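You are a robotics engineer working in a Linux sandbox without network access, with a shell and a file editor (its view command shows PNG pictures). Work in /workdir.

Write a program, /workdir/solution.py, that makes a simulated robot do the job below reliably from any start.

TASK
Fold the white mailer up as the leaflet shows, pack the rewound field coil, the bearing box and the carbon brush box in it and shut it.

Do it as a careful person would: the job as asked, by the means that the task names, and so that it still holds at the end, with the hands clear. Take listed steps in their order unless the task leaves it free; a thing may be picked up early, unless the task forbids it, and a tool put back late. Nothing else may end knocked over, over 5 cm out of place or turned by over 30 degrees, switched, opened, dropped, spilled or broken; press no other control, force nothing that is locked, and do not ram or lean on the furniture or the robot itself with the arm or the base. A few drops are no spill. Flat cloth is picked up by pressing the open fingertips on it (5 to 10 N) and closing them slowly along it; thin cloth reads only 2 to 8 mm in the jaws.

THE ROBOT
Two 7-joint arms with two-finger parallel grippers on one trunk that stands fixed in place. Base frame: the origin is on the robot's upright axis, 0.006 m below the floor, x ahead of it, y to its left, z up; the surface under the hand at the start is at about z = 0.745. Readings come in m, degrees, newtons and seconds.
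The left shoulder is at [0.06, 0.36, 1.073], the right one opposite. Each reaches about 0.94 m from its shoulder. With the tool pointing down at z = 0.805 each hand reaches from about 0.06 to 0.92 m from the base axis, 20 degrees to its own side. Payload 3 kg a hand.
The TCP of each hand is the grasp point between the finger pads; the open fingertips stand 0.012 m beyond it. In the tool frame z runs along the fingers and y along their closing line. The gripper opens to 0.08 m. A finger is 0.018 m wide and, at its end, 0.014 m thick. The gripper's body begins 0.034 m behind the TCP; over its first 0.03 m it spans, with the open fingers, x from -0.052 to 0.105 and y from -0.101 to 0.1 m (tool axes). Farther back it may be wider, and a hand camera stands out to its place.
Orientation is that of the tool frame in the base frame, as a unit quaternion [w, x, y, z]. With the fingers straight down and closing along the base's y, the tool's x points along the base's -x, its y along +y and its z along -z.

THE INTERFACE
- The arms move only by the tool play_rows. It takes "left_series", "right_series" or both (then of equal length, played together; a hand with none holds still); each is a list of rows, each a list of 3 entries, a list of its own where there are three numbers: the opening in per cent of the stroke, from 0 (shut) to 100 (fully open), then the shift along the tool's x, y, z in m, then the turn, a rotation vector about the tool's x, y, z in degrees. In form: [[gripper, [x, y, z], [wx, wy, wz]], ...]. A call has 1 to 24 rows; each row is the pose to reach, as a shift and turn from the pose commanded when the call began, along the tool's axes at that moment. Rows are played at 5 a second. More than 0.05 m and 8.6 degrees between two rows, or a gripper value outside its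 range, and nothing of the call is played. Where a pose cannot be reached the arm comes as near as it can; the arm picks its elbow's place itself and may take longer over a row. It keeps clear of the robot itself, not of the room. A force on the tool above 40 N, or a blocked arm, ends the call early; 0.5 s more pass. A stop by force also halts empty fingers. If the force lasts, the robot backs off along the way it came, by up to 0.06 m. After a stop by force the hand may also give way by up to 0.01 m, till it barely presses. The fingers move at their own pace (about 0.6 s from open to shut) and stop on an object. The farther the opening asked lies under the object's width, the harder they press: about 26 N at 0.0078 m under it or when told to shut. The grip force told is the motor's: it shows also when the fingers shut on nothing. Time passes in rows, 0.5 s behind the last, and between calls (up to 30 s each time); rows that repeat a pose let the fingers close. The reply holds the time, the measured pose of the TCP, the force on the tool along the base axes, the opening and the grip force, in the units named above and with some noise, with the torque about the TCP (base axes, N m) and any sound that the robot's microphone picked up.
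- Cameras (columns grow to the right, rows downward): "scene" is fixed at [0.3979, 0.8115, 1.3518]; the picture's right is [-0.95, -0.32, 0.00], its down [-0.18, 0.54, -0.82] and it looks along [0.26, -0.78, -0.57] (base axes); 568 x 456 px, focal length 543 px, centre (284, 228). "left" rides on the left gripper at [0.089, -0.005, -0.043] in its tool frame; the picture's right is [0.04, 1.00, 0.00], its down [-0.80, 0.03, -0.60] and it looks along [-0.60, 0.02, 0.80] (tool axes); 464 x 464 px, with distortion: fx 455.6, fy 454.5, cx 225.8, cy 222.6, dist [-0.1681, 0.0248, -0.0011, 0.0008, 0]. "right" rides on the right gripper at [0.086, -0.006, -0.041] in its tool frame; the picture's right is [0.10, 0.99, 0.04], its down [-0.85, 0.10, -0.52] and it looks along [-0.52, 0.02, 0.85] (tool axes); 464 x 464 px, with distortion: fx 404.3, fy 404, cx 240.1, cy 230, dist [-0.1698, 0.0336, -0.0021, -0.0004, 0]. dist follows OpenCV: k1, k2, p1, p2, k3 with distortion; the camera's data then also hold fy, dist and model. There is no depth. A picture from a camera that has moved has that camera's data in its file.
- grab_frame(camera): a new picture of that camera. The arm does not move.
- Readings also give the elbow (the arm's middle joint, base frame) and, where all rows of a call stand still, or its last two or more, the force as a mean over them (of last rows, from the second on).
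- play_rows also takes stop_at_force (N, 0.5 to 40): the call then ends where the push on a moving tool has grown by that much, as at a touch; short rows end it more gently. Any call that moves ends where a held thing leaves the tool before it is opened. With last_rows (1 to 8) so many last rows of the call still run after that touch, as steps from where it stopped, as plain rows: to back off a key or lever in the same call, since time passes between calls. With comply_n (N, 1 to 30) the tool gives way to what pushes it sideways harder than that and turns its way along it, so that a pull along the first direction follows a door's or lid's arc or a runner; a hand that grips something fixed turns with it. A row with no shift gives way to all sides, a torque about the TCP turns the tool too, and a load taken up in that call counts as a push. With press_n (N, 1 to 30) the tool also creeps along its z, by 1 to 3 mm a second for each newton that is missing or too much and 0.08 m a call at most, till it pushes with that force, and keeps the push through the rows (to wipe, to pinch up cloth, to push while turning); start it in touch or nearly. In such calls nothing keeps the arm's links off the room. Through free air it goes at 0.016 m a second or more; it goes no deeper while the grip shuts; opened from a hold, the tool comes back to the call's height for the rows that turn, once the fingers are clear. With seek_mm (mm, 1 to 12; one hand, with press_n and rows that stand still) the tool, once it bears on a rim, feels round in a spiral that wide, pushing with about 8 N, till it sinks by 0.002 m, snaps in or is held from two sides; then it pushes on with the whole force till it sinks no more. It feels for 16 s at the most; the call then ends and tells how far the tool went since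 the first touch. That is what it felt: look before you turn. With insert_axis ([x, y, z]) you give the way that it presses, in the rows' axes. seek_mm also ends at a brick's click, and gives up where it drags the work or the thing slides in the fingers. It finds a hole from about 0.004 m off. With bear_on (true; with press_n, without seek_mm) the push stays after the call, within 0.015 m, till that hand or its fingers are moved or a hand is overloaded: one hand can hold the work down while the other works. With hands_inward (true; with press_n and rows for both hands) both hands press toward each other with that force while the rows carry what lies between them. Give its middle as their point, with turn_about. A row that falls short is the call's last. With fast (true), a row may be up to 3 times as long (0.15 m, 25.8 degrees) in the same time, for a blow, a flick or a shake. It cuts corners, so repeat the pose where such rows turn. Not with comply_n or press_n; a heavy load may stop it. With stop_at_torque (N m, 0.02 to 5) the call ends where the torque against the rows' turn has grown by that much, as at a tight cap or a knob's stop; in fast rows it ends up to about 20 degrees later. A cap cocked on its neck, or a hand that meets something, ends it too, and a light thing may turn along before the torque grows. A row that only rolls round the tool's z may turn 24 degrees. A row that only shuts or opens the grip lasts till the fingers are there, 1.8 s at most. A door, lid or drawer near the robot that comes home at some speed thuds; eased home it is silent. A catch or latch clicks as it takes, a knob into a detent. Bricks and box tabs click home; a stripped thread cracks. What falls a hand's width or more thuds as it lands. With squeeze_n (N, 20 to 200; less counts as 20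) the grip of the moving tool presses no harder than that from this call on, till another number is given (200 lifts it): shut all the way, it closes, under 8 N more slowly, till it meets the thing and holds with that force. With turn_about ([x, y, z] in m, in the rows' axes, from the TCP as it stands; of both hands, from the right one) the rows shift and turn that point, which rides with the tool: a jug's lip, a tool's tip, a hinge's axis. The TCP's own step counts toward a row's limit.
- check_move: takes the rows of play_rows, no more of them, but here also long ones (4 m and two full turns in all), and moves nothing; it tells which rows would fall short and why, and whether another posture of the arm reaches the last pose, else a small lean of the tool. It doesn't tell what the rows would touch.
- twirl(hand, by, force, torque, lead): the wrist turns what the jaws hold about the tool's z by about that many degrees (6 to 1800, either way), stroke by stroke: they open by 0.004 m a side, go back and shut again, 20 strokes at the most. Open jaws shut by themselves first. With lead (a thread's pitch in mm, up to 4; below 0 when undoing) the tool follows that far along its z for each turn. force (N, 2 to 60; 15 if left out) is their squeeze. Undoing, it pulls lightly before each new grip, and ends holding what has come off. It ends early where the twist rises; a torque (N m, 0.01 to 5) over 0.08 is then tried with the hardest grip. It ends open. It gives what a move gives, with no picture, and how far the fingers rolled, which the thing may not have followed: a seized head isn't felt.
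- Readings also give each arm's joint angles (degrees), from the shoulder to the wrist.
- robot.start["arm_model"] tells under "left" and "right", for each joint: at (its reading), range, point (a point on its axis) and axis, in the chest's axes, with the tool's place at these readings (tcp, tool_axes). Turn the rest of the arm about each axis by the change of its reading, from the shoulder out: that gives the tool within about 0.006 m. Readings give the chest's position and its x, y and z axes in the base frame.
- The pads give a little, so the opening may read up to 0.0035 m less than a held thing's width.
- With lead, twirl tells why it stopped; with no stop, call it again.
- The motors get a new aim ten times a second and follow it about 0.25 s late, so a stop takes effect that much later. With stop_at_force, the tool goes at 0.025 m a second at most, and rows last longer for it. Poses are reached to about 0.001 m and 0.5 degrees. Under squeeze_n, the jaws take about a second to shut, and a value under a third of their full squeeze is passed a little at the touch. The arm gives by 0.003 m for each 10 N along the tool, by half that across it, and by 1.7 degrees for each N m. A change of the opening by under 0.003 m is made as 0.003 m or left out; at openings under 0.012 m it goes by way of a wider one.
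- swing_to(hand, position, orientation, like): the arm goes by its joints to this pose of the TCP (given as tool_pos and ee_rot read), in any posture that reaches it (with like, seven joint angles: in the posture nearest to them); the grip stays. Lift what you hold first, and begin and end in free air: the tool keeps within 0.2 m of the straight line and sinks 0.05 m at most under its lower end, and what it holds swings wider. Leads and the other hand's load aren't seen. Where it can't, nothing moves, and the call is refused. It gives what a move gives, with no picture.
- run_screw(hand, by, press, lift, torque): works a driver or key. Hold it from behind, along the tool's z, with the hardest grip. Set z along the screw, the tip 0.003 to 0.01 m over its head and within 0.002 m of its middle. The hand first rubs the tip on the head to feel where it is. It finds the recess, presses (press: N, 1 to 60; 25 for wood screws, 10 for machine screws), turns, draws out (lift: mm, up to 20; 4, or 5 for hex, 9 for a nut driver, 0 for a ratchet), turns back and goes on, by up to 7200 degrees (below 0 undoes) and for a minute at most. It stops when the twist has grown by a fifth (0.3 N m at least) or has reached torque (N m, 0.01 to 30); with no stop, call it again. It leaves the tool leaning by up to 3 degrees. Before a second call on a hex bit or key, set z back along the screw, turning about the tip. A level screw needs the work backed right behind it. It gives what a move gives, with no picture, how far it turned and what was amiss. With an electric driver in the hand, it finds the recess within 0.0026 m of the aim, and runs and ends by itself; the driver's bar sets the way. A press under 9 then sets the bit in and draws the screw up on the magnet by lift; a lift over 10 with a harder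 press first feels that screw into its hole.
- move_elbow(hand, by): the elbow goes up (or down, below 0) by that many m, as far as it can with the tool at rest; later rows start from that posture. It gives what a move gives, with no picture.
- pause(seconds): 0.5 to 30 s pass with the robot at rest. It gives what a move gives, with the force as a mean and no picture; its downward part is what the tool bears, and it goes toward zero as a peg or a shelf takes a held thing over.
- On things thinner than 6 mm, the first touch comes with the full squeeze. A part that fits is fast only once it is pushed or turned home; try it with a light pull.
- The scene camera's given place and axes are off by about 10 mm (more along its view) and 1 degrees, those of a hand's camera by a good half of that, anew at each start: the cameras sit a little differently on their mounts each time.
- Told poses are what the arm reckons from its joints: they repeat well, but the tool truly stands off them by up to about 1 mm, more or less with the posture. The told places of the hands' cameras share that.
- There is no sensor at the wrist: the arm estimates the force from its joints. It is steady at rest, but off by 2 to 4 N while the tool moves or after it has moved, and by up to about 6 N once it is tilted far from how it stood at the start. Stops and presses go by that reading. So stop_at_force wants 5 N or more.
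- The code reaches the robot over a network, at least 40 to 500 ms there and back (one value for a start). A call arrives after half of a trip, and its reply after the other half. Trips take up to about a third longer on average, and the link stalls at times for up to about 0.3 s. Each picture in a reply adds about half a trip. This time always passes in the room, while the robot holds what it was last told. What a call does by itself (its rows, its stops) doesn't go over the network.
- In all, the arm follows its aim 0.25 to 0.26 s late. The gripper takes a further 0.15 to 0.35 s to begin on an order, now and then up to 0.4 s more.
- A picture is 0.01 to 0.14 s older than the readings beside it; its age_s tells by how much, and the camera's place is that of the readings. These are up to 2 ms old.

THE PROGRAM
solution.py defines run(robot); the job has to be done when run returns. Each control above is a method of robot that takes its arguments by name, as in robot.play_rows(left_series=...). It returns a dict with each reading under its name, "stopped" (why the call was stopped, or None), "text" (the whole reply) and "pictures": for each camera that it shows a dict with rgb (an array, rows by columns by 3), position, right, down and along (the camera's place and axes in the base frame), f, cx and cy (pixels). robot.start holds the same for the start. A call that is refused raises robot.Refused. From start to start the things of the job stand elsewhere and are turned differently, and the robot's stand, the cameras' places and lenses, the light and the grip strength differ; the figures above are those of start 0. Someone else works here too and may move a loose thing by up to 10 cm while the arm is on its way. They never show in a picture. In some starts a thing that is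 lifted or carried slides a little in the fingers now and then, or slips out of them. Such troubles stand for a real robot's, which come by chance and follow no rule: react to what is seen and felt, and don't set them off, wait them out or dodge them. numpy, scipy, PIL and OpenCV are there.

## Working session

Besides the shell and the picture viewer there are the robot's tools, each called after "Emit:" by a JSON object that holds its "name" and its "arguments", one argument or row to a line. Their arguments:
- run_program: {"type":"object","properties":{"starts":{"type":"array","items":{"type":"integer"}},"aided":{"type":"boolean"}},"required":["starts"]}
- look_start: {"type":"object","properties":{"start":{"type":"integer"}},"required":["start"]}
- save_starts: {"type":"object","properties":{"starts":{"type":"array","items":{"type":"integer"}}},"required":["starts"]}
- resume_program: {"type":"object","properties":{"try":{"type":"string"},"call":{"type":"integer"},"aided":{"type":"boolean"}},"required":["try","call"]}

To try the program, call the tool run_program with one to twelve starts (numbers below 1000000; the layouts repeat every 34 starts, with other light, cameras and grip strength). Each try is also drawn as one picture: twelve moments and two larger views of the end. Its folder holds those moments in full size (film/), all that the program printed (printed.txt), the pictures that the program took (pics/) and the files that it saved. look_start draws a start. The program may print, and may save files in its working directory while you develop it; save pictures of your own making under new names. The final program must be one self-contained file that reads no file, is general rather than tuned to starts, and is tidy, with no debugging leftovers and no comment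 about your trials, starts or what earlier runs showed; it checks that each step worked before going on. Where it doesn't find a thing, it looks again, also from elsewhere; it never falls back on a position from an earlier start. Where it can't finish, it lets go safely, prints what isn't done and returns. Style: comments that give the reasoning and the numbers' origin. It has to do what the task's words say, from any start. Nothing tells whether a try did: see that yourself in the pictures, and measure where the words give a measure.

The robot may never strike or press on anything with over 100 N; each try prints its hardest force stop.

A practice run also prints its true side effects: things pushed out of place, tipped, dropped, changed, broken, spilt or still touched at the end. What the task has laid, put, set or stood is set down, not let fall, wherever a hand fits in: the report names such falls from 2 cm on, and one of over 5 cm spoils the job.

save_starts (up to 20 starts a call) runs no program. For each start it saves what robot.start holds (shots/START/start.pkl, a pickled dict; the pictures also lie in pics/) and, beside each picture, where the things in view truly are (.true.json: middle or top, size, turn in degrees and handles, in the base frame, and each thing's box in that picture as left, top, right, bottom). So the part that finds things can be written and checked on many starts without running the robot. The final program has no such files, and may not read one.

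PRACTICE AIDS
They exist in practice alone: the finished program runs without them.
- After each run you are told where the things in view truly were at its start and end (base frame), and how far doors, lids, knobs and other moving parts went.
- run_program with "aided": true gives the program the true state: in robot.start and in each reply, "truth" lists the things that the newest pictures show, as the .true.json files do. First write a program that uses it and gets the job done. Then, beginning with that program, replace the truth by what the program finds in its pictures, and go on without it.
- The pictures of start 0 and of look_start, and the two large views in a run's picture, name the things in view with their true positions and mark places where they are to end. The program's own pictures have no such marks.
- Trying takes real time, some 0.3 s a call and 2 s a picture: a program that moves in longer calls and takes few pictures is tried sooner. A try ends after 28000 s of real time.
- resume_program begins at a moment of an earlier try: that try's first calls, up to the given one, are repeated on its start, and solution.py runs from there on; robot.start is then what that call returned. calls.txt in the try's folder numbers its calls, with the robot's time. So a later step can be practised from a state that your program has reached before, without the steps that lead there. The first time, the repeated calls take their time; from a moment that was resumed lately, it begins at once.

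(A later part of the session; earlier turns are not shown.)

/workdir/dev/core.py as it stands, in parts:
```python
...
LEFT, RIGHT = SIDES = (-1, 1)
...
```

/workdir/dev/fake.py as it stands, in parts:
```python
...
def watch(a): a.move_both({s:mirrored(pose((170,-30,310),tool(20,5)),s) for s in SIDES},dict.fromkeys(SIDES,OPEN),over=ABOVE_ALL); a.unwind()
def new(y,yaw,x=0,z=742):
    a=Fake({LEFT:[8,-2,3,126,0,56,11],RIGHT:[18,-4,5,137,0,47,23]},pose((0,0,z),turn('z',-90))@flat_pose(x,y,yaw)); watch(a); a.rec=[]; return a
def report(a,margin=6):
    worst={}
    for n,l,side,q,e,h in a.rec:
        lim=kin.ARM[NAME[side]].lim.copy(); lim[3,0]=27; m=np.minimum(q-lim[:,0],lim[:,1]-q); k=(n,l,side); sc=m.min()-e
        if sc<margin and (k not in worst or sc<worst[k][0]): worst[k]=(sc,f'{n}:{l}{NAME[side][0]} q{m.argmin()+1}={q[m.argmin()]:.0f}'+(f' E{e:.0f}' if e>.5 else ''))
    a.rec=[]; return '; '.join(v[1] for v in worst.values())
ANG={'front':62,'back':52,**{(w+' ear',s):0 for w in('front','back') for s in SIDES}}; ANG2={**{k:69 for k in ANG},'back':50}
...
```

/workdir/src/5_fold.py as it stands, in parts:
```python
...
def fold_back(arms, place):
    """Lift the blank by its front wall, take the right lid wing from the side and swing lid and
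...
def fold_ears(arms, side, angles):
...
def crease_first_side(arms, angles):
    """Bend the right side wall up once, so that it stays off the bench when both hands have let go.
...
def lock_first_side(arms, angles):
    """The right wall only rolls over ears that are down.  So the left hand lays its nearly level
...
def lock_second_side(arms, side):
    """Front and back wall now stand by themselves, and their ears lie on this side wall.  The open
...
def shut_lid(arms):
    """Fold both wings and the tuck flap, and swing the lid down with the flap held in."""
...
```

```bash
cd /workdir && cat dev/aid.py dev/fake.py; for f in build full res lf sm show last; do echo "--- $f"; cat $f; done; cat solution.py
```

```text
"""development harness: logs every move (with the truth when aided) and every watch"""
import core,sys,pickle,traceback,builtins
from core import *
LONG={'front wall':'front','back wall':'back','lid':'lid','tuck flap':'tuck'}; SH={'front':'F','back':'B','lid':'L','tuck':'T','floor':'_'}
for s in SIDES:
    for a,k,b in (('front ear','front ear','fe'),('back ear','back ear','be'),('outer wall','outer','o'),('wall top','top','t'),('inner wall','inner','i'),('lid wing','wing','w')):
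        LONG[NAME[s]+' '+a]=(k,s); SH[k,s]=NAME[s][0]+b
class S: n=0; ang={}; shown={}; box=None; things={}; log=[]; watches=[]; fresh=set(); cheat=False; job=None; states={}; finds=[]
def out(*a):
    with open('out.txt','a') as f: builtins.print(*a,file=f)
def both(*a): out('##',*a); builtins.print(*a)
core.print=both
f=lambda v,d=0:','.join(f'{round(float(x),d)+0.:.{d}f}' for x in v)
def absorb(truth):
    T={t['name']:t for t in truth}; S.things.update(T)
    a={LONG[n[13:]]:t['now'] for n,t in T.items() if 'now' in t and n[13:] in LONG}
    if 'white mailer' in T:
        A=[(0,0,1.5)]; B=[T['white mailer']['centre']]
        for n,p in {'front wall':(0,-61.5),'back wall':(0,61.5),'left outer wall':(-98,0),'right outer wall':(98,0)}.items():
            if 'white mailer '+n in T: A.append((*p,1.5)); B.append(T['white mailer '+n]['pivot'])
        A=np.array(A); B=np.array(B)*1000
        R=turn('z',T['white mailer']['yaw']) if np.linalg.matrix_rank(A-A.mean(0))<2 else Rotation.align_vectors(B-B.mean(0),A-A.mean(0))[0].as_matrix()
        S.box=pose(B.mean(0)-R@A.mean(0),R)
        for k,sg in (('front',-1),('back',1)):
            for side in ('left','right'):
                t=T.get(f'white mailer {side} {k} ear')
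                if t and k not in a: v=R.T@t['axis']*(sg if side=='left' else -sg); a[k]=np.degrees(np.arctan2(v[2],sg*v[1]))
    S.ang.update(a); S.fresh|=set(a)
_call=Arms.call
def call(a,control,**k):
    old=a.reading; r=_call(a,control,**k); S.n+=1
    if control=='swing_to': h=k['hand']; out('   ~',S.n,h,f(old[h+'_joint angles']),'>',f(r[h+'_joint angles']),f(1000*(np.array(r[h+'_tool_pos'])-k['position']),1))
    if 'truth' in r: absorb(r['truth'])
    x={p:q for p,q in r.items() if ('out of reach' in p or p in('stopped','heard')) and q}
    if x and 'as was asked' not in str(x): out('   !',S.n,str(x)[:200],*([f(r[NAME[s]+'_joint angles']) for s in SIDES] if 'reach' in str(x) else []))
    return r
Arms.call=call
_play=Arms.play
def play(a,rows,options):
    try: return _play(a,rows,options)
    finally:
        fr=[x for x in traceback.extract_stack() if x.name not in('play','move','move_both','nudge','jaws','feel_down')][-1]
        o=f'{S.n} {fr.name}:{fr.lineno%100}'
        for s in SIDES:
            if s in rows or np.linalg.norm(a.force(s)-S.shown.get(('F',s),0))>5: S.shown['F',s]=a.force(s); o+=f' {NAME[s][0].upper()}[{f(a.tip(s))} F{f(a.force(s))} g{a.opening(s):.1f}'+(f'/{g:.0f}N' if (g:=a.reading[NAME[s]+'_gripper_force'])>1.5 else '')+']'
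        if S.box is not None and S.job.eyes.mailer is not None:
            D=inverse(S.job.eyes.mailer)@S.box; b=f'{f(D[:3,3])}/{f(turn_vector(D[:3,:3]))}'
            if b!=S.shown.get('box'): o+=' box '+b; S.shown['box']=b
            ch={k:v for k,v in S.ang.items() if abs(v-S.shown.get(k,0))>2.4}; S.shown.update(ch); o+=' '+' '.join(f'{SH[k]}={v:.0f}' for k,v in ch.items())
        out(o); S.log.append(dict(n=S.n,told=dict(a.told),width=dict(a.width),frame=a.frame,box=S.box,ang=dict(S.ang),meas={s:a.measured(s) for s in SIDES},w={s:a.opening(s) for s in SIDES},q={s:a.reading[NAME[s]+'_joint angles'] for s in SIDES}))
Arms.play=play
_view=Eyes.view
def view(e,side):
    v=_view(e,side); v.args=(side,v.lens,e.arms.measured(side),e.arms.opening(side)); v.err=e.errors[side].copy(); S.last=v; return v
Eyes.view=view
_watch=Eyes.watch
def watch(e,*a,**k):
    r=_watch(e,*a,**k); j=S.job
    S.states[S.n]=pickle.dumps(({k:v for k,v in vars(e).items() if k!='arms'},{k:v for k,v in vars(j).items() if k not in('arms','eyes')},e.arms.told,e.arms.width,e.arms.frame,S.ang,S.shown)); return r
Eyes.watch=watch
_read=getattr(Eyes,'read_mailer',None)
def read(e,views,expected=None):
    rec=dict(n=S.n,views=[(v.args,v.err) for v in views],before=(e.mailer.copy(),dict(e.angles)),expected=expected,box=S.box,ang=dict(S.ang),white=e.white,wood=e.wood); S.watches.append(rec); r=True
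    if S.cheat:
        e.mailer=pose((*S.box[:2,3],e.bench[2,3]),turn('z',np.degrees(np.arctan2(S.box[1,0],S.box[0,0])))); e.angles.update(expected or {}); e.angles.update(S.ang)
    else: r=_read(e,views,expected)
    o=f'== {S.n} watch moved {f((inverse(rec["before"][0])@e.mailer)[:2,3])},{turn_vector((inverse(rec["before"][0])@e.mailer)[:3,:3])[2]:.0f}d'
    if S.box is not None: D=inverse(e.mailer)@S.box; o+=f' err {f(D[:3,3],1)}/{f(turn_vector(D[:3,:3]),1)}'
    out(o,' '.join(f'{SH[k]}={v:.0f}'+(f'({S.ang[k]:.0f})' if abs(S.ang.get(k,v)-v)>3 else '') for k,v in e.angles.items() if abs(v-rec['before'][1][k])>3 or abs(S.ang.get(k,v)-v)>3)); return r
Eyes.read_mailer=read
_cal=Eyes.calibrate
def cal(e,views):
    r=_cal(e,views); B=inverse(e.bench)@e.mailer; o=f'== {S.n} calibrate at {f(B[:2,3])},{turn_vector(B[:3,:3])[2]:.0f}d'
    if S.box is not None: D=inverse(e.mailer)@S.box; o+=f' err {f(D[:3,3],1)}/{turn_vector(D[:3,:3])[2]:.1f}'
    out(o); return r
Eyes.calibrate=cal
_look=Eyes.look_at
def look(e,name,x,y):
    p=_look(e,name,x,y); o=f'== {S.n} look {name.split()[1]} {p if p is None else f(p)}'; t=S.things.get(name)
    if t and p is not None: o+=f' err {f(p[:2]-apply(inverse(e.bench),np.array(t["centre"])*1000)[:2])},{wrapped(p[2]-t["yaw"]-90,90):.0f}d'
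    S.finds.append((name,x,y,S.last.args,S.last.err,e.bench,e.white,e.wood,t)); out(o); return p
Eyes.look_at=look
_init=Job.__init__
def init(j,robot): _init(j,robot); S.job=j
Job.__init__=init
def guarded(fn):
    try: fn()
    except Unfinished as u: both('unfinished',u)
    finally: pickle.dump(dict(log=S.log,watches=S.watches,states=S.states,finds=S.finds),open('log.pkl','wb'))
def resume(robot,folder,call):
    j=Job(robot); E,J,j.arms.told,j.arms.width,j.arms.frame,S.ang,S.shown=pickle.loads(pickle.load(open(f'/workdir/runs/{folder}/log.pkl','rb'))['states'][call])
    vars(j.eyes).update(E); vars(j).update(J); S.n=call; return j
def resume_mid(robot,folder,watch_folder,watch_call,call):
    """resume between watches: job state from an earlier watch, arm aims from the move log"""
    j=resume(robot,watch_folder,watch_call); r=[r for r in pickle.load(open(f'/workdir/runs/{folder}/log.pkl','rb'))['log'] if r['n']==call][-1]
    S.n=call; S.ang=r['ang']; S.box=r['box']; j.arms.frame=r['frame']; j.arms.told=r.get('told',r['meas']); j.arms.width=r.get('width',r['w']); return j
"""offline reach check: plays the fold paths on the arm model"""
import sys,traceback,pickle
import kin,core
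from core import *
class Fake(Arms):
    def __init__(s,q,frame):
        s.q={k:np.array(v,float) for k,v in q.items()}; s.frame=frame; s.told={k:kin.ARM[NAME[k]].fk(s.q[k])[0] for k in SIDES}; s.width=dict.fromkeys(SIDES,80.); s.clicked=False; s.rec=[]
    def measured(s,side): return s.told[side]
    def opening(s,side): return s.width[side]
    def force(s,side): return np.zeros(3)
    def bear_down(s,*a): s.clicked=True
    def play(s,rows,options):
        fr=[x for x in traceback.extract_stack() if x.name not in('play','move','move_both','nudge','jaws','feel_down')][-1]
        for side,r in rows.items():
            A=kin.ARM[NAME[side]]
            for T,w in r:
                s.q[side],e=A.ik(T,s.q[side],null=NULL); P=A.fk(s.q[side])[1]
                s.rec.append((fr.name,fr.lineno%100,side,s.q[side],e,min(P[4:,2])-s.frame[2,3])); s.told[side],s.width[side]=T,w
        return False
    def unwind(s):
        for side in SIDES:
            j=s.q[side]
            if abs(j[2])>30: s.q[side]=kin.ARM[NAME[side]].ik(s.told[side],[wrapped(j[0]+j[2]),0,0,j[3],0,45,j[6]],it=80)[0]
NULL=0.05
core.check_grip=lambda *a:None
def watch(a): a.move_both({s:mirrored(pose((170,-30,310),tool(20,5)),s) for s in SIDES},dict.fromkeys(SIDES,OPEN),over=ABOVE_ALL); a.unwind()
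def new(y,yaw,x=0,z=742):
    a=Fake({LEFT:[8,-2,3,126,0,56,11],RIGHT:[18,-4,5,137,0,47,23]},pose((0,0,z),turn('z',-90))@flat_pose(x,y,yaw)); watch(a); a.rec=[]; return a
def report(a,margin=6):
    worst={}
    for n,l,side,q,e,h in a.rec:
        lim=kin.ARM[NAME[side]].lim.copy(); lim[3,0]=27; m=np.minimum(q-lim[:,0],lim[:,1]-q); k=(n,l,side); sc=m.min()-e
        if sc<margin and (k not in worst or sc<worst[k][0]): worst[k]=(sc,f'{n}:{l}{NAME[side][0]} q{m.argmin()+1}={q[m.argmin()]:.0f}'+(f' E{e:.0f}' if e>.5 else ''))
    a.rec=[]; return '; '.join(v[1] for v in worst.values())
ANG={'front':62,'back':52,**{(w+' ear',s):0 for w in('front','back') for s in SIDES}}; ANG2={**{k:69 for k in ANG},'back':50}
def whole(edge,yaw):
    a=new(edge+94,yaw,50); fold_front(a); watch(a); goal=a.frame@pose((-50,36,0)); fold_back(a,goal); watch(a)
    for s in (1,-1): fold_ears(a,s,ANG); watch(a)
    crease_first_side(a,ANG); watch(a); lock_first_side(a,ANG2); watch(a); lock_second_side(a,LEFT); watch(a); shut_lid(a); watch(a); return a
if __name__=='__main__':
    from multiprocessing import Pool
    def one(c): return c,report(whole(*c))
    with Pool(6) as p:
        for c,r in p.map(one,[(e,y) for e in (280,370,420,460) for y in (-6,6)]): print(c,r)
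--- build
#!/bin/bash
cat /workdir/src/[0-9]_*.py > /workdir/dev/core.py
--- full
#!/bin/bash
cat > /workdir/solution.py <<F
import sys; sys.path.insert(0,'/workdir/dev')
import core, aid
def run(robot):
    aid.S.cheat=${1:-True}
    aid.guarded(lambda:core.run(robot))
F
/workdir/build
--- res
#!/bin/bash
# ./res folder call firststep laststep [cheat]
cat > /workdir/solution.py <<F
import sys; sys.path.insert(0,'/workdir/dev')
import core, aid
def run(robot):
    aid.S.cheat=${5:-True}
    j=aid.resume(robot,'$1',$2)
    aid.guarded(lambda:j.do($3,$4))
F
/workdir/build
--- lf
#!/bin/bash
# filtered log of the last N runs (default 1)
for d in $(ls -d /workdir/runs/*/ | sort -V | tail -${1:-1}); do echo $d; grep -v "views_from\|set_down\|pick_up\|park\|look_at\|slide_b\|feel_b" $d/out.txt | awk -v n=${2:-0} '{k=($1 ~ /^[0-9]+$/)?$1:$2; if (k !~ /^[0-9]+$/ || k+0>=n) print}'; done
--- sm
#!/bin/bash
# summary of the last N runs
for d in $(ls -d /workdir/runs/*/ | sort -V | tail -${1:-1}); do echo $d; grep "watch\|^##\|^   !" $d/out.txt | grep -v "held thing" | cut -c1-230; done
--- show
#!/usr/bin/env python3
import sys,glob,cv2,numpy as np,os
a=sys.argv[1:]
ds=sorted(glob.glob('/workdir/runs/*/'),key=lambda d:int(os.path.basename(d[:-1]).split('_')[0]))
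d=ds[-1]; sc=1; cols=3; sel=None
for x in a:
    if x.startswith('r'): d=[q for q in ds if int(os.path.basename(q[:-1]).split('_')[0])==int(x[1:])][0]
    elif x.startswith('s'): sc=float(x[1:])
    elif x.startswith('c'): cols=int(x[1:])
    else: sel=x
fs=[f for f in sorted(glob.glob(d+'pics/*.png')) if not os.path.basename(f).startswith('000')]
if sel: fs=eval('fs[%s]'%sel) if ':' in sel else [fs[int(i)] for i in sel.split(',')]
ims=[]
for f in fs:
    i=cv2.imread(f)
    if 'scene' not in f: i=i[::-1,::-1]
    i=cv2.resize(i,(int(464*sc*i.shape[1]/i.shape[0]),int(464*sc)),interpolation=cv2.INTER_CUBIC); cv2.putText(i,os.path.basename(f)[:-4],(3,15),0,.5,(0,255,255),1); ims.append(i)
rows=[np.hstack(ims[i:i+cols]) for i in range(0,len(ims),cols)]; W=max(r.shape[1] for r in rows)
cv2.imwrite('/workdir/tmp/a.png',np.vstack([np.pad(r,((0,0),(0,W-r.shape[1]),(0,0))) for r in rows])); print(d,len(fs))
--- last
#!/bin/bash
d=$(ls -d /workdir/runs/*/ | sort -V | tail -1); echo $d; cat $d/out.txt
import sys; sys.path.insert(0,'/workdir/dev')
import core, aid
def run(robot):
    aid.S.cheat=True
    j=aid.resume(robot,'057_start8',124)
    aid.guarded(lambda:j.do(5,7))
```

```bash
cd /workdir && ./res 062_start8 179 7 9
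```

```text
(no output)
```

Emit:
{"name": "resume_program", "arguments": {
  "try": "062_start8",
  "call": 179,
  "aided": true
}}

```text
start 8: the program ran to its end; ended at 642 s after 112 calls; force stops 0; side effects: none; picture: runs/063_start8/film.png
truly, at the start (base frame, m): white mailer middle [0.574, 0.043, 0.734], turned -103.0 degrees; rewound field coil middle [0.67, -0.11, 0.744], turned -164.0 degrees; white mailer inside top [0.578, 0.042, 0.736], turned -103.0 degrees; bearing box middle [0.513, 0.492, 0.741], turned 34.0 degrees; carbon brush box middle [0.474, -0.086, 0.744], turned 90.0 degrees; white mailer right inner wall middle [0.531, -0.152, 0.734], turned to 0.0 degrees (shut 90.0, open 0.0); white mailer right back ear middle [0.637, -0.097, 0.734], turned to -0.0 degrees (shut 90.0, open 0.0); white mailer right wall top middle [0.538, -0.118, 0.734], turned to 0.0 degrees (shut 90.0, open 0.0); white mailer right outer wall middle [0.546, -0.084, 0.734], turned to -0.0 degrees (shut 90.0, open 0.0); white mailer right lid wing middle [0.731, -0.106, 0.734], turned to -0.0 degrees (shut 90.0, open 0.0); white mailer left inner wall middle [0.618, 0.237, 0.734], turned to -0.0 degrees (shut 90.0, open 0.0); white mailer left wall top middle [0.61, 0.204, 0.734], turned to -0.0 degrees (shut 90.0, open 0.0); white mailer left outer wall middle [0.603, 0.17, 0.734], turned to -0.0 degrees (shut 90.0, open 0.0); white mailer left front ear middle [0.512, 0.182, 0.734], turned to -0.0 degrees (shut 90.0, open 0.0); white mailer right front ear middle [0.458, -0.057, 0.734], turned to -0.0 degrees (shut 90.0, open 0.0); white mailer back wall middle [0.665, 0.022, 0.734], turned to -0.0 degrees (shut 90.0, open 0.0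)
truly, at the end (base frame, m): white mailer right wall top middle [0.528, -0.085, 0.797], turned to 89.2 degrees (shut 90.0, open 0.0); white mailer left wall top middle [0.534, 0.106, 0.797], turned to 90.1 degrees (shut 90.0, open 0.0); white mailer right lid wing middle [0.529, -0.071, 0.772], turned to 102.5 degrees (shut 90.0, open 0.0); white mailer left lid wing middle [0.534, 0.096, 0.772], turned to 93.3 degrees (shut 90.0, open 0.0); white mailer right outer wall middle [0.528, -0.088, 0.766], turned to 89.6 degrees (shut 90.0, open 0.0); white mailer right inner wall middle [0.528, -0.081, 0.766], turned to 90.2 degrees (shut 90.0, open 0.0); white mailer left outer wall middle [0.534, 0.109, 0.766], turned to 89.6 degrees (shut 90.0, open 0.0); white mailer left inner wall middle [0.534, 0.102, 0.766], turned to 89.3 degrees (shut 90.0, open 0.0); white mailer lid middle [0.531, 0.01, 0.795], turned to 90.7 degrees (shut 90.0, open 0.0); white mailer front wall middle [0.469, 0.012, 0.765], turned to 89.2 degrees (shut 90.0, open 0.0); white mailer tuck flap middle [0.472, 0.012, 0.765], turned to 88.9 degrees (shut 90.0, open 0.0); white mailer back wall middle [0.592, 0.009, 0.766], turned to 91.2 degrees (shut 90.0, open 0.0)
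truly, parts that move: white mailer right inner wall turns from 90 (shut) to 0 (open) degrees: 0 at the start, 0 to 108.5 on the way, 90.2 at the end; white mailer right back ear turns from 90 (shut) to 0 (open) degrees: -0 at the start, -0 to 92.8 on the way, 89.6 at the end; white mailer right wall top turns from 90 (shut) to 0 (open) degrees: 0 at the start, -0.1 to 99.6 on the way, 89.2 at the end; white mailer right outer wall turns from 90 (shut) to 0 (open) degrees: -0 at the start, -0 to 91.2 on the way, 89.6 at the end; white mailer right lid wing turns from 90 (shut) to 0 (open) degrees: -0 at the start, -0.1 to 172 on the way, 102.5 at the end; white mailer left inner wall turns from 90 (shut) to 0 (open) degrees: -0 at the start, -0 to 100.8 on the way, 89.3 at the end; white mailer left wall top turns from 90 (shut) to 0 (open) degrees: -0 at the start, -0.1 to 99.5 on the way, 90.1 at the end; white mailer left outer wall turns from 90 (shut) to 0 (open) degrees: -0 at the start, -0 to 90.4 on the way, 89.6 at the end
```

```bash
cd /workdir && ./lf 1 179 | cut -c1-200
```

```text
/workdir/runs/063_start8/
180 pinch_front_wall:11 R[63,-62,42 F1,-1,0 g69.6] box 0,0,-1/0,0,0 
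181 pinch_front_wall:12 R[63,-62,42 F1,-1,0 g2.9/21N] box -2,-2,1/1,0,1 
183 lock_second_side:23 L[-155,0,42 F-2,-1,-1 g49.9] box -2,-2,1/1,0,2 
184 lock_second_side:24 L[-65,1,42 F-9,-1,-3 g49.9] box 3,3,3/2,0,-1 lbe=139 lfe=151
185 lock_second_side:25 L[-65,2,42 F-8,2,-3 g72.2] box 1,1,4/3,1,0 lbe=162 lfe=160
186 lock_second_side:26 L[-63,1,41 F-8,0,-3 g49.6] box 1,2,5/3,1,0 F=91 lbe=145 lfe=150
187 lock_second_side:27 L[-155,0,42 F-1,1,0 g49.8] box -2,-2,2/1,1,2 lbe=87 lfe=88
188 get_under_side:20 L[-260,1,36 F-3,-1,0 g0.0/17N] 
189 get_under_side:21 R[70,-62,77 F1,0,-1 g2.9/22N] box -2,-2,47/1,11,1 
190 get_under_side:22 L[-204,0,31 F-6,-1,-2 g0.0/18N] box -3,-2,47/0,11,1 
191 get_under_side:23 R[63,-63,43 F0,1,1 g2.9/22N] box -3,-2,2/1,1,1 li=6 lt=6 lo=13
192 raise_side:29 L[-105,0,94 F-3,-1,0 g0.0/17N] box -2,-2,0/0,0,1 lbe=90 lfe=90 lo=90
193 roll_over:41 L[-124,0,92 F-3,0,2 g45.8] box -2,-2,0/0,1,1 lt=15
194 roll_over:43 L[-81,0,51 F-2,-1,3 g45.8] box -1,-1,-1/0,0,1 li=14 lt=100
195 roll_over:45 L[-81,3,25 F0,-2,4 g46.1] box -2,-2,-1/0,0,1 li=44
196 lock_second_side:31 R[63,-62,42 F0,-1,-1 g49.8] box -5,-2,-1/0,0,1 
197 lock_second_side:32 R[128,-65,155 F1,-2,-2 g49.8] 
198 press_tabs_home:53 L[-92,3,24 F1,-1,2 g30.2/9N] box -3,-1,-1/0,0,1 li=77 lt=87
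   ! 199 {'stopped': 'stopped in row 5 (left hand): the held thing left the tool; the commanded pose is now the measured one'}
200 press_tabs_home:53 L[-98,3,25 F1,0,0 g16.8] box -1,-2,-1/0,0,1 li=100 lt=80
   ! 201 {'heard': 'click, click'}
201 press_tabs_home:57 L[-95,2,26 F-2,1,0 g13.6] 
202 press_tabs_home:58 L[-95,2,26 F-1,0,0 g16.6] 
203 press_tabs_home:59 L[-95,2,26 F-1,0,0 g9.6/6N] 
204 bear_down:38 L[-95,2,26 F-2,-2,8 g9.4/7N] 
205 bear_down:38 L[-95,2,23 F0,0,8 g9.4/7N] 
206 bear_down:38 L[-95,2,22 F-1,-2,13 g9.4/7N] 
207 bear_down:38 L[-95,2,22 F-2,-4,19 g9.4/7N] 
208 bear_down:38 L[-95,2,21 F-3,-5,25 g9.6/6N] li=90 lt=90
209 bear_down:38 L[-95,2,21 F-5,-7,31 g9.6/6N] 
210 press_tabs_home:62 L[-94,3,21 F0,-1,1 g45.6] box -1,-1,-1/0,0,1 
211 press_tabs_home:63 L[-95,2,78 F-2,0,0 g45.6] 
   ~ 215 left 56,-14,-34,137,-4,53,-44 > 21,-12,0,136,6,53,-51 0.0,0.2,0.0
== 215 watch moved -1,-1,1d err 0.0,0.0,-0.5/0.0,0.0,0.0 lfe=90 lbe=90 lo=90 lt=90 li=89
== 217 look field 322,769,90 err -1,-3,0d
223 pack:76 R[45,-4,97 F-1,-1,-5 g44.3/22N] 
   ~ 230 right 30,-45,-36,153,-26,68,13 > -6,-36,-4,154,-2,62,-8 -0.1,-0.2,0.0
== 231 look box -491,513,125 err 1,0,1d
237 pack:76 L[-46,-3,97 F-1,0,-2 g45.8/22N] 
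== 244 look brush 413,476,90 err 0,0,0d
249 pack:76 R[-1,-3,96 F2,-1,-2 g32.3/22N] 
== 257 watch moved 0,0,0d err 0.0,0.0,-0.5/0.0,0.0,0.0 
258 shut_lid:85 R[30,62,212 F0,-2,-1 g70.1] 
259 shut_lid:86 R[29,61,212 F0,-1,-1 g2.9/22N] 
260 shut_lid:88 R[29,62,212 F0,-2,4 g2.9/22N] 
262 fold_wing:53 L[-122,115,137 F-4,-1,-2 g49.8] 
263 fold_wing:54 L[-58,70,137 F-3,-3,0 g49.9] lw=155
264 fold_wing:56 L[-57,61,137 F-2,2,-4 g7.4/3N] box -1,2,-1/0,0,-1 lw=172
265 let_wing_go:61 L[-57,49,137 F-2,-2,-1 g49.8] box 0,1,-1/0,0,0 lw=133
266 let_wing_go:62 L[-96,47,137 F-2,-1,-2 g49.8] lw=94
267 let_wing_go:63 L[-176,46,157 F-1,-2,-4 g49.8] 
268 shut_lid:92 R[29,62,211 F1,0,0 g49.8] 
269 shut_lid:93 R[209,62,281 F0,1,-2 g49.8] 
271 shut_lid:85 L[-30,62,212 F-1,-2,2 g69.8] 
272 shut_lid:86 L[-30,62,212 F-1,-1,1 g2.9/22N] 
273 shut_lid:88 L[-30,63,212 F-2,-1,6 g2.9/22N] 
275 fold_wing:53 R[120,114,136 F1,-2,1 g49.8] box 0,1,-1/0,0,1 
276 fold_wing:54 R[57,70,137 F4,-2,2 g49.9] box -1,1,-1/0,0,0 rw=152
277 fold_wing:56 R[55,61,137 F1,4,1 g7.4/5N] box 0,1,-1/0,0,0 rw=172
278 shut_lid:94 L[-30,62,212 F-1,-1,0 g37.9] 
279 shut_lid:96 L[-1,110,220 F-1,0,0 g37.9] box 0,1,-1/0,0,-1 
280 shut_lid:97 L[0,47,168 F-4,1,6 g38.2] R[56,60,137 F2,-2,3 g6.7/17N] box 0,2,-1/0,0,0 T=104
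281 let_wing_go:61 R[56,48,137 F3,-1,1 g50.4] box -2,-2,-1/0,0,-4 rw=138
282 let_wing_go:62 R[96,46,137 F0,-1,2 g50.2] rw=103
283 let_wing_go:63 R[176,46,157 F2,-1,4 g50.2] 
284 shut_lid:0 L[-1,-40,83 F-3,-4,7 g38.7/2N] box 0,1,-1/0,0,-4 L=70 T=109
285 shut_lid:2 L[0,-56,85 F0,-1,0 g59.5] L=72 T=102
286 shut_lid:3 L[0,-60,58 F-1,-1,3 g59.7] L=91 T=89
287 shut_lid:4 L[-1,-61,119 F1,0,-1 g59.5] 
== 291 watch moved 0,0,-4d err 0.0,0.0,-0.5/0.0,0.0,0.0 L=91 T=89 lw=93 rw=102
```

View /workdir/runs/063_start8/film.png

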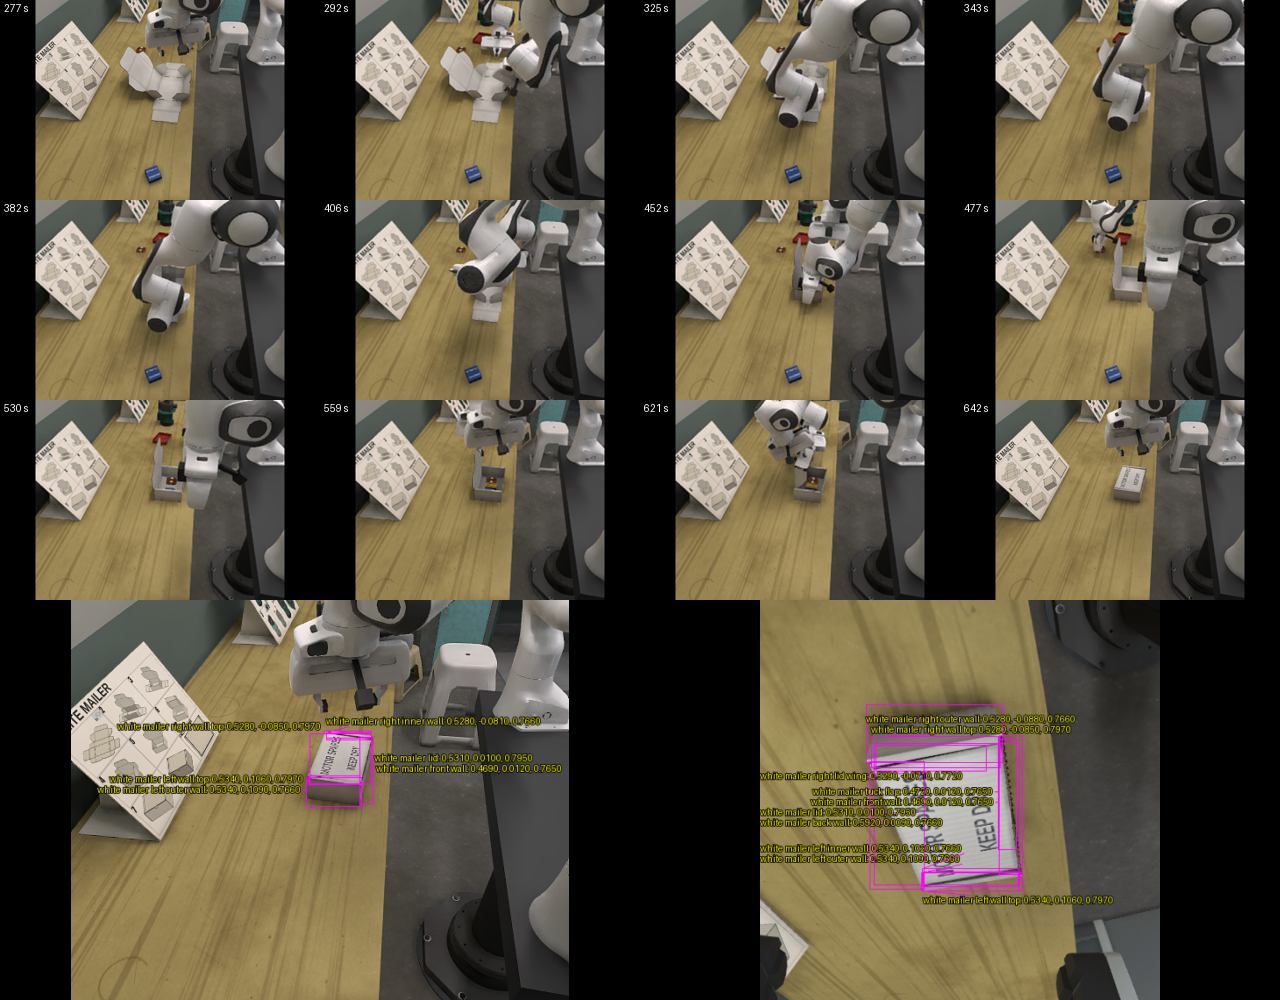

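```bash
cd /workdir; cd dev && time python3 fake.py; cat kin.py; nproc
```

```text
(280, -6) fold_front:35l q3=164; fold_front:36l q3=163; fold_ear:91r q4=171; watch:26r q4=172; pinch_front_wall:11r q6=-33; pinch_front_wall:12r q6=-33; get_under_side:21r q6=-33; get_under_side:23r q6=-32; lock_second_side:31r q6=-32; lock_second_side:32r q4=171; shut_lid:0l q6=-31; shut_lid:2l q6=-27
(280, 6) fold_front:35l q3=164; fold_front:36l q3=163; fold_back:66l q4=173; press_down:93l q4=172; fold_ear:91l q4=173; watch:26l q4=172; crease_first_side:71l q3=164
(370, -6) fold_front:32l q7=118; fold_front:34l q7=115; shut_lid:0l q6=-33
(370, 6) fold_front:31l q7=118; fold_front:32l q7=119; fold_front:34l q7=116
(420, -6) fold_back:60r q7=114; fold_back:62r q7=114; shut_lid:0l q6=-32
(420, 6) fold_back:58r q7=119 E14; fold_back:60r q7=119 E28; fold_back:62r q7=119 E29
(460, -6) fold_back:58r q7=119; fold_back:60r q7=119 E23; fold_back:62r q7=119 E23; shut_lid:96l q4=21 E10; shut_lid:97l q4=6 E20; shut_lid:0l q4=6 E271; shut_lid:2l q4=6 E262; shut_lid:3l q4=6 E212; shut_lid:4l q4=6 E208; watch:26l q4=6 E206
(460, 6) fold_back:56r q4=27 E18; fold_back:58r q7=119 E88; fold_back:60r q7=119 E96; fold_back:62r q7=119 E94
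from lib import *
AM=pickle.load(open('/workdir/shots/0/start.pkl','rb'))['arm_model']
CH=np.array([0,0,1073.])
def _rod(a,t):
    K=np.array([[0,-a[2],a[1]],[a[2],0,-a[0]],[-a[1],a[0],0]]); return np.eye(3)+np.sin(t)*K+(1-np.cos(t))*K@K
class Arm:
    def __init__(s,h):
        m=AM[h]; s.q0=np.array(m['at']); s.lim=np.array(m['range']); s.P=np.array(m['point'])*1000+CH; s.A=np.array([unit(a) for a in m['axis']])
        ax=np.array(m['tool_axes']); s.T0=pose(np.array(m['tcp'])*1000+CH,aim(ax[2],ax[0]))
    def fk(s,q):
        T=np.eye(4); P=[];A=[]
        for i in range(7):
            P.append(app(T,s.P[i])); A.append(T[:3,:3]@s.A[i])
            R=_rod(s.A[i],np.radians(q[i]-s.q0[i])); T=T@pose(s.P[i]-R@s.P[i],R)
        return T@s.T0,np.array(P),np.array(A)
    def ik(s,T,q,it=30,null=0.0):
        q=np.array(q,float)
        for k in range(it):
            X,P,A=s.fk(q); e=np.r_[(T[:3,3]-X[:3,3])/1000,.3*np.radians(rotvec(T[:3,:3]@X[:3,:3].T))]
            if np.linalg.norm(e)<1e-5 and k>0: break
            J=np.vstack([np.cross(A,(X[:3,3]-P)/1000).T,.3*A.T]); w=np.ones(7)
            for _ in range(3):
                Jw=J*w; Ji=Jw.T@np.linalg.inv(Jw@Jw.T+1e-5*np.eye(6)); d=np.degrees(Ji@e)*w
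                if null and k==0:
                    g=np.clip(s.lim[:,0]+25-q,0,None)-np.clip(q-s.lim[:,1]+25,0,None); d+=w*((np.eye(7)-Ji@Jw)@(g*null))
                bad=((q+d>s.lim[:,1])&(q>=s.lim[:,1]-1e-6))|((q+d<s.lim[:,0])&(q<=s.lim[:,0]+1e-6))
                if not bad.any(): break
                w[bad]=0
            d*=min(1,10/max(1e-9,abs(d).max())); q=np.clip(q+d,s.lim[:,0],s.lim[:,1])
        return q,np.linalg.norm(e)*1000
    def follow(s,T,q,null=0.0):
        X=s.fk(q)[0]; D=inv(X)@T; n=int(max(np.linalg.norm(D[:3,3])/30,np.linalg.norm(rotvec(D[:3,:3]))/8))+1
        for i in range(n): q,e=s.ik(blend(X,T,(i+1)/n),q,null=null)
        return q,e
ARM={h:Arm(h) for h in HANDS}
2
real	0m6.328s
user	0m11.977s
sys	0m0.076s
```

```bash
cd /workdir/dev && cat > scan1.py <<'E'
from fake import *
from multiprocessing import Pool
def back(c):
    y,yaw,x=c; a=new(y,yaw,x); fold_back(a,a.frame); return c,report(a)
def shut(c):
    y,yaw,x=c; a=new(y,yaw,x); shut_lid(a); return c,report(a)
with Pool(2) as p:
    for c,r in p.map(back,[(y,yaw,x) for y in (554,590) for yaw in (-10,-20,-30) for x in (0,50,120)]): print('back',c,r)
    for c,r in p.map(shut,[(y,yaw,x) for y in (554,570,590) for yaw in (-10,0,10) for x in (0,-50,-100)]): print('shut',c,r)
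E
time python3 scan1.py | cut -c1-200
```

```text
back (554, -10, 0) 
back (554, -10, 50) 
back (554, -10, 120) 
back (554, -20, 0) fold_back:68r q5=163; fold_back:69r q5=161
back (554, -20, 50) 
back (554, -20, 120) 
back (554, -30, 0) fold_back:68r q5=164 E101; fold_back:69r q5=164 E81
back (554, -30, 50) fold_back:68r q5=164 E43; fold_back:69r q5=164 E34
back (554, -30, 120) fold_back:68r q5=161; fold_back:69r q5=159
back (590, -10, 0) fold_back:58r q7=116; fold_back:60r q7=117; fold_back:62r q7=117
back (590, -10, 50) fold_back:58r q7=114; fold_back:60r q7=116; fold_back:62r q7=116
back (590, -10, 120) fold_back:60r q7=115; fold_back:62r q7=116
back (590, -20, 0) fold_back:68r q5=159
back (590, -20, 50) 
back (590, -20, 120) 
back (590, -30, 0) fold_back:68r q5=164 E118; fold_back:69r q5=164 E93
back (590, -30, 50) fold_back:68r q5=164 E74; fold_back:69r q5=164 E41; fold_back:70r q5=164 E23; fold_back:71r q5=164 E38
back (590, -30, 120) fold_back:68r q5=159
shut (554, -10, 0) shut_lid:0l q6=-33
shut (554, -10, -50) shut_lid:0l q6=-33 E23; shut_lid:2l q6=-30
shut (554, -10, -100) shut_lid:0l q6=-33 E30; shut_lid:2l q6=-33 E1
shut (554, 0, 0) 
shut (554, 0, -50) shut_lid:0l q6=-32
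shut (554, 0, -100) shut_lid:0l q6=-33 E17; shut_lid:2l q6=-30
shut (554, 10, 0) 
shut (554, 10, -50) 
shut (554, 10, -100) shut_lid:0l q6=-29
shut (570, -10, 0) shut_lid:0l q6=-32
shut (570, -10, -50) shut_lid:0l q6=-33 E17; shut_lid:2l q6=-29
shut (570, -10, -100) shut_lid:0l q6=-33 E24; shut_lid:2l q6=-32
shut (570, 0, 0) 
shut (570, 0, -50) shut_lid:0l q6=-31
shut (570, 0, -100) shut_lid:0l q6=-33 E15; shut_lid:2l q6=-29
shut (570, 10, 0) 
shut (570, 10, -50) 
shut (570, 10, -100) shut_lid:0l q6=-28
shut (590, -10, 0) shut_lid:96l q4=21 E11; shut_lid:97l q4=6 E19; shut_lid:0l q4=6 E281; shut_lid:2l q4=6 E271; shut_lid:3l q4=6 E218; shut_lid:4l q4=6 E214
shut (590, -10, -50) shut_lid:0l q6=-33 E12
shut (590, -10, -100) shut_lid:0l q6=-33 E23; shut_lid:2l q6=-30
shut (590, 0, 0) 
shut (590, 0, -50) shut_lid:0l q6=-30
shut (590, 0, -100) shut_lid:0l q6=-33 E11; shut_lid:2l q6=-28
shut (590, 10, 0) 
shut (590, 10, -50) 
shut (590, 10, -100) shut_lid:0l q6=-27
real	0m5.724s
user	0m10.588s
sys	0m0.076s
```

```bash
cd /workdir/dev && cat > scan1.py <<'E'
from fake import *
from multiprocessing import Pool
def rest(c):
    y,yaw,x=c; a=new(y,yaw,x)
    for s in (1,-1): fold_ears(a,s,ANG); watch(a)
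    crease_first_side(a,ANG); watch(a); lock_first_side(a,ANG2); watch(a); lock_second_side(a,LEFT); watch(a); shut_lid(a); watch(a)
    return c,report(a,8)
def back(c):
    y,yaw,x=c; a=new(y,yaw,x); fold_back(a,a.frame); return c,report(a,12)
with Pool(2) as p:
    for c,r in p.map(rest,[(y,yaw,x) for y in (410,440,500,560,590,610) for yaw in (0,5) for x in (0,20)]): print('rest',c,r)
    for c,r in p.map(back,[(y,yaw,50) for y in (400,440,500,540,570) for yaw in (0,-8,-14)]): print('back',c,r)
E
time python3 scan1.py | cut -c1-260; grep -h "calibrate" ../runs/04[0-9]*/out.txt | head -0
```

```text
rest (410, 0, 0) fold_ear:91r q4=169; watch:26r q4=170; fold_ear:91l q4=169; watch:26l q4=167; lock_second_side:32r q4=169; shut_lid:0l q6=-28; shut_lid:2l q6=-26
rest (410, 0, 20) fold_ear:91r q4=169; watch:26r q4=171; fold_ear:91l q4=167; lock_second_side:32r q4=171
rest (410, 5, 0) watch:26l q4=171; fold_ear:91l q4=171; watch:26r q4=167
rest (410, 5, 20) fold_ear:91l q4=170; watch:26l q4=170; lock_second_side:32r q4=168; watch:26r q4=168
rest (440, 0, 0) shut_lid:0l q6=-26
rest (440, 0, 20) watch:26r q4=166
rest (440, 5, 0) fold_ear:91l q4=167
rest (440, 5, 20) 
rest (500, 0, 0) shut_lid:0l q6=-26
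rest (500, 0, 20) 
rest (500, 5, 0) 
rest (500, 5, 20) 
rest (560, 0, 0) shut_lid:0l q6=-25
rest (560, 0, 20) 
rest (560, 5, 0) 
rest (560, 5, 20) 
rest (590, 0, 0) 
rest (590, 0, 20) shut_lid:96l q4=27
rest (590, 5, 0) 
rest (590, 5, 20) 
rest (610, 0, 0) shut_lid:96l q4=21 E10; shut_lid:97l q4=6 E18; shut_lid:0l q4=6 E256; shut_lid:2l q4=6 E247; shut_lid:3l q4=6 E202; shut_lid:4l q4=6 E198; watch:26l q4=6 E196
rest (610, 0, 20) shut_lid:96l q4=36 E17; shut_lid:97l q4=36 E5
rest (610, 5, 0) shut_lid:96l q4=30
rest (610, 5, 20) shut_lid:96l q4=22 E8
back (400, 0, 50) fold_back:66l q4=166; press_down:93l q4=165; fold_back:68r q4=169; fold_back:69r q4=168
back (400, -8, 50) fold_back:66l q4=163; fold_back:68r q4=173; fold_back:69r q4=173
back (400, -14, 50) fold_back:52r q4=163; fold_back:68r q4=174 E1; fold_back:69r q4=174
back (440, 0, 50) fold_back:68r q4=163; fold_back:69r q4=162
back (440, -8, 50) fold_back:68r q4=167; fold_back:69r q4=167
back (440, -14, 50) fold_back:68r q4=170; fold_back:69r q4=169
back (500, 0, 50) 
back (500, -8, 50) 
back (500, -14, 50) 
back (540, 0, 50) fold_back:58r q7=112; fold_back:60r q7=115; fold_back:62r q7=115
back (540, -8, 50) fold_back:58r q7=108; fold_back:60r q7=108; fold_back:62r q7=108
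back (540, -14, 50) 
back (570, 0, 50) fold_back:58r q7=119; fold_back:60r q7=119 E19; fold_back:62r q7=119 E19
back (570, -8, 50) fold_back:58r q7=112; fold_back:60r q7=114; fold_back:62r q7=114
back (570, -14, 50) fold_back:58r q7=109; fold_back:60r q7=109; fold_back:62r q7=109
real	0m14.755s
user	0m28.636s
sys	0m0.076s
```

```bash
cd /workdir && awk '{k=($1 ~ /^[0-9]+$/)?$1:$2; if (k+0>=127 && k+0<=150) print}' runs/057_start5/out.txt | cut -c1-200; ls runs | tail -30 | tr '\n' ' '
```

```text
== 127 watch moved 0,0,0d err 0.0,0.0,0.2/0.0,0.0,0.0 F=56 lfe=70 lbe=67
128 pinch_front_wall:3 L[-56,-80,38 F0,-1,2 g70.0] 
129 pinch_front_wall:4 L[-57,-80,38 F1,0,1 g2.9] box -1,-1,0/0,0,0 F=64
131 raise_side:9 R[260,0,36 F-1,1,2 g0.0] 
132 raise_side:10 L[-63,-80,73 F1,-1,0 g2.9] box 1,-2,35/-9,-10,-1 lo=5 F=55
133 raise_side:11 R[205,0,31 F1,1,0 g0.0] box 1,-2,34/-10,-10,-1 
134 raise_side:12 L[-56,-79,39 F-1,-2,1 g2.9] box -1,0,1/0,-1,0 lo=1 F=65 ri=6 rt=6 ro=14
135 raise_side:15 R[105,0,93 F2,1,-1 g0.0] box -1,-1,0/0,0,0 rfe=91 ro=90 rbe=91
136 crease_first_side:59 R[256,0,87 F-2,0,1 g0.0] ri=1 rfe=69 rt=1 ro=42
137 crease_first_side:61 R[115,144,107 F2,1,1 g50.2] box -1,-1,0/-1,0,0 rbe=64
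138 crease_first_side:62 R[116,118,122 F0,-1,2 g50.2] box -1,-1,0/0,0,0 B=64
139 crease_first_side:63 R[186,118,143 F0,1,-1 g50.2] 
140 crease_first_side:64 L[-56,-80,38 F0,0,1 g39.8] box -1,12,3/-4,0,0 
141 crease_first_side:65 L[-56,-105,92 F2,-1,-1 g39.8] box -1,-40,29/-27,0,0 B=57 F=61
143 views_from:77 L[-169,-30,299 F1,-1,-2 g79.7] R[169,-30,298 F0,1,0 g79.9] box -123,30,206/-71,-16,13 B=50 F=33 ro=33
== 145 watch moved -123,30,19d err 0.0,0.0,206.2/-72.4,-4.0,-3.0 F=33 ro=33
147 lock_first_side:74 L[-98,-11,81 F-2,-1,-3 g79.7] R[236,0,66 F-2,1,2 g0.0] box -10,-149,3/9,10,-138 B=55 F=68 ro=40
148 bear_down:38 L[-98,-11,79 F-3,0,-2 g79.7] 
149 bear_down:38 L[-98,-11,76 F-1,-2,-2 g79.7] 
150 bear_down:38 L[-98,-11,73 F-1,-1,-2 g79.7] 
040_start0 041_start0 042_start0 043_start23 044_start23 045_start23 046_start23 047_start23 048_start23 049_start23 050_start23 051_start23 052_start23 053_start23 054_start23 055_start23 056_start1 056_start14 056_start5 056_start8 057_start1 057_start14 057_start5 057_start8 058_start14 059_start8 060_start8 061_start8 062_start8 063_start8 
```

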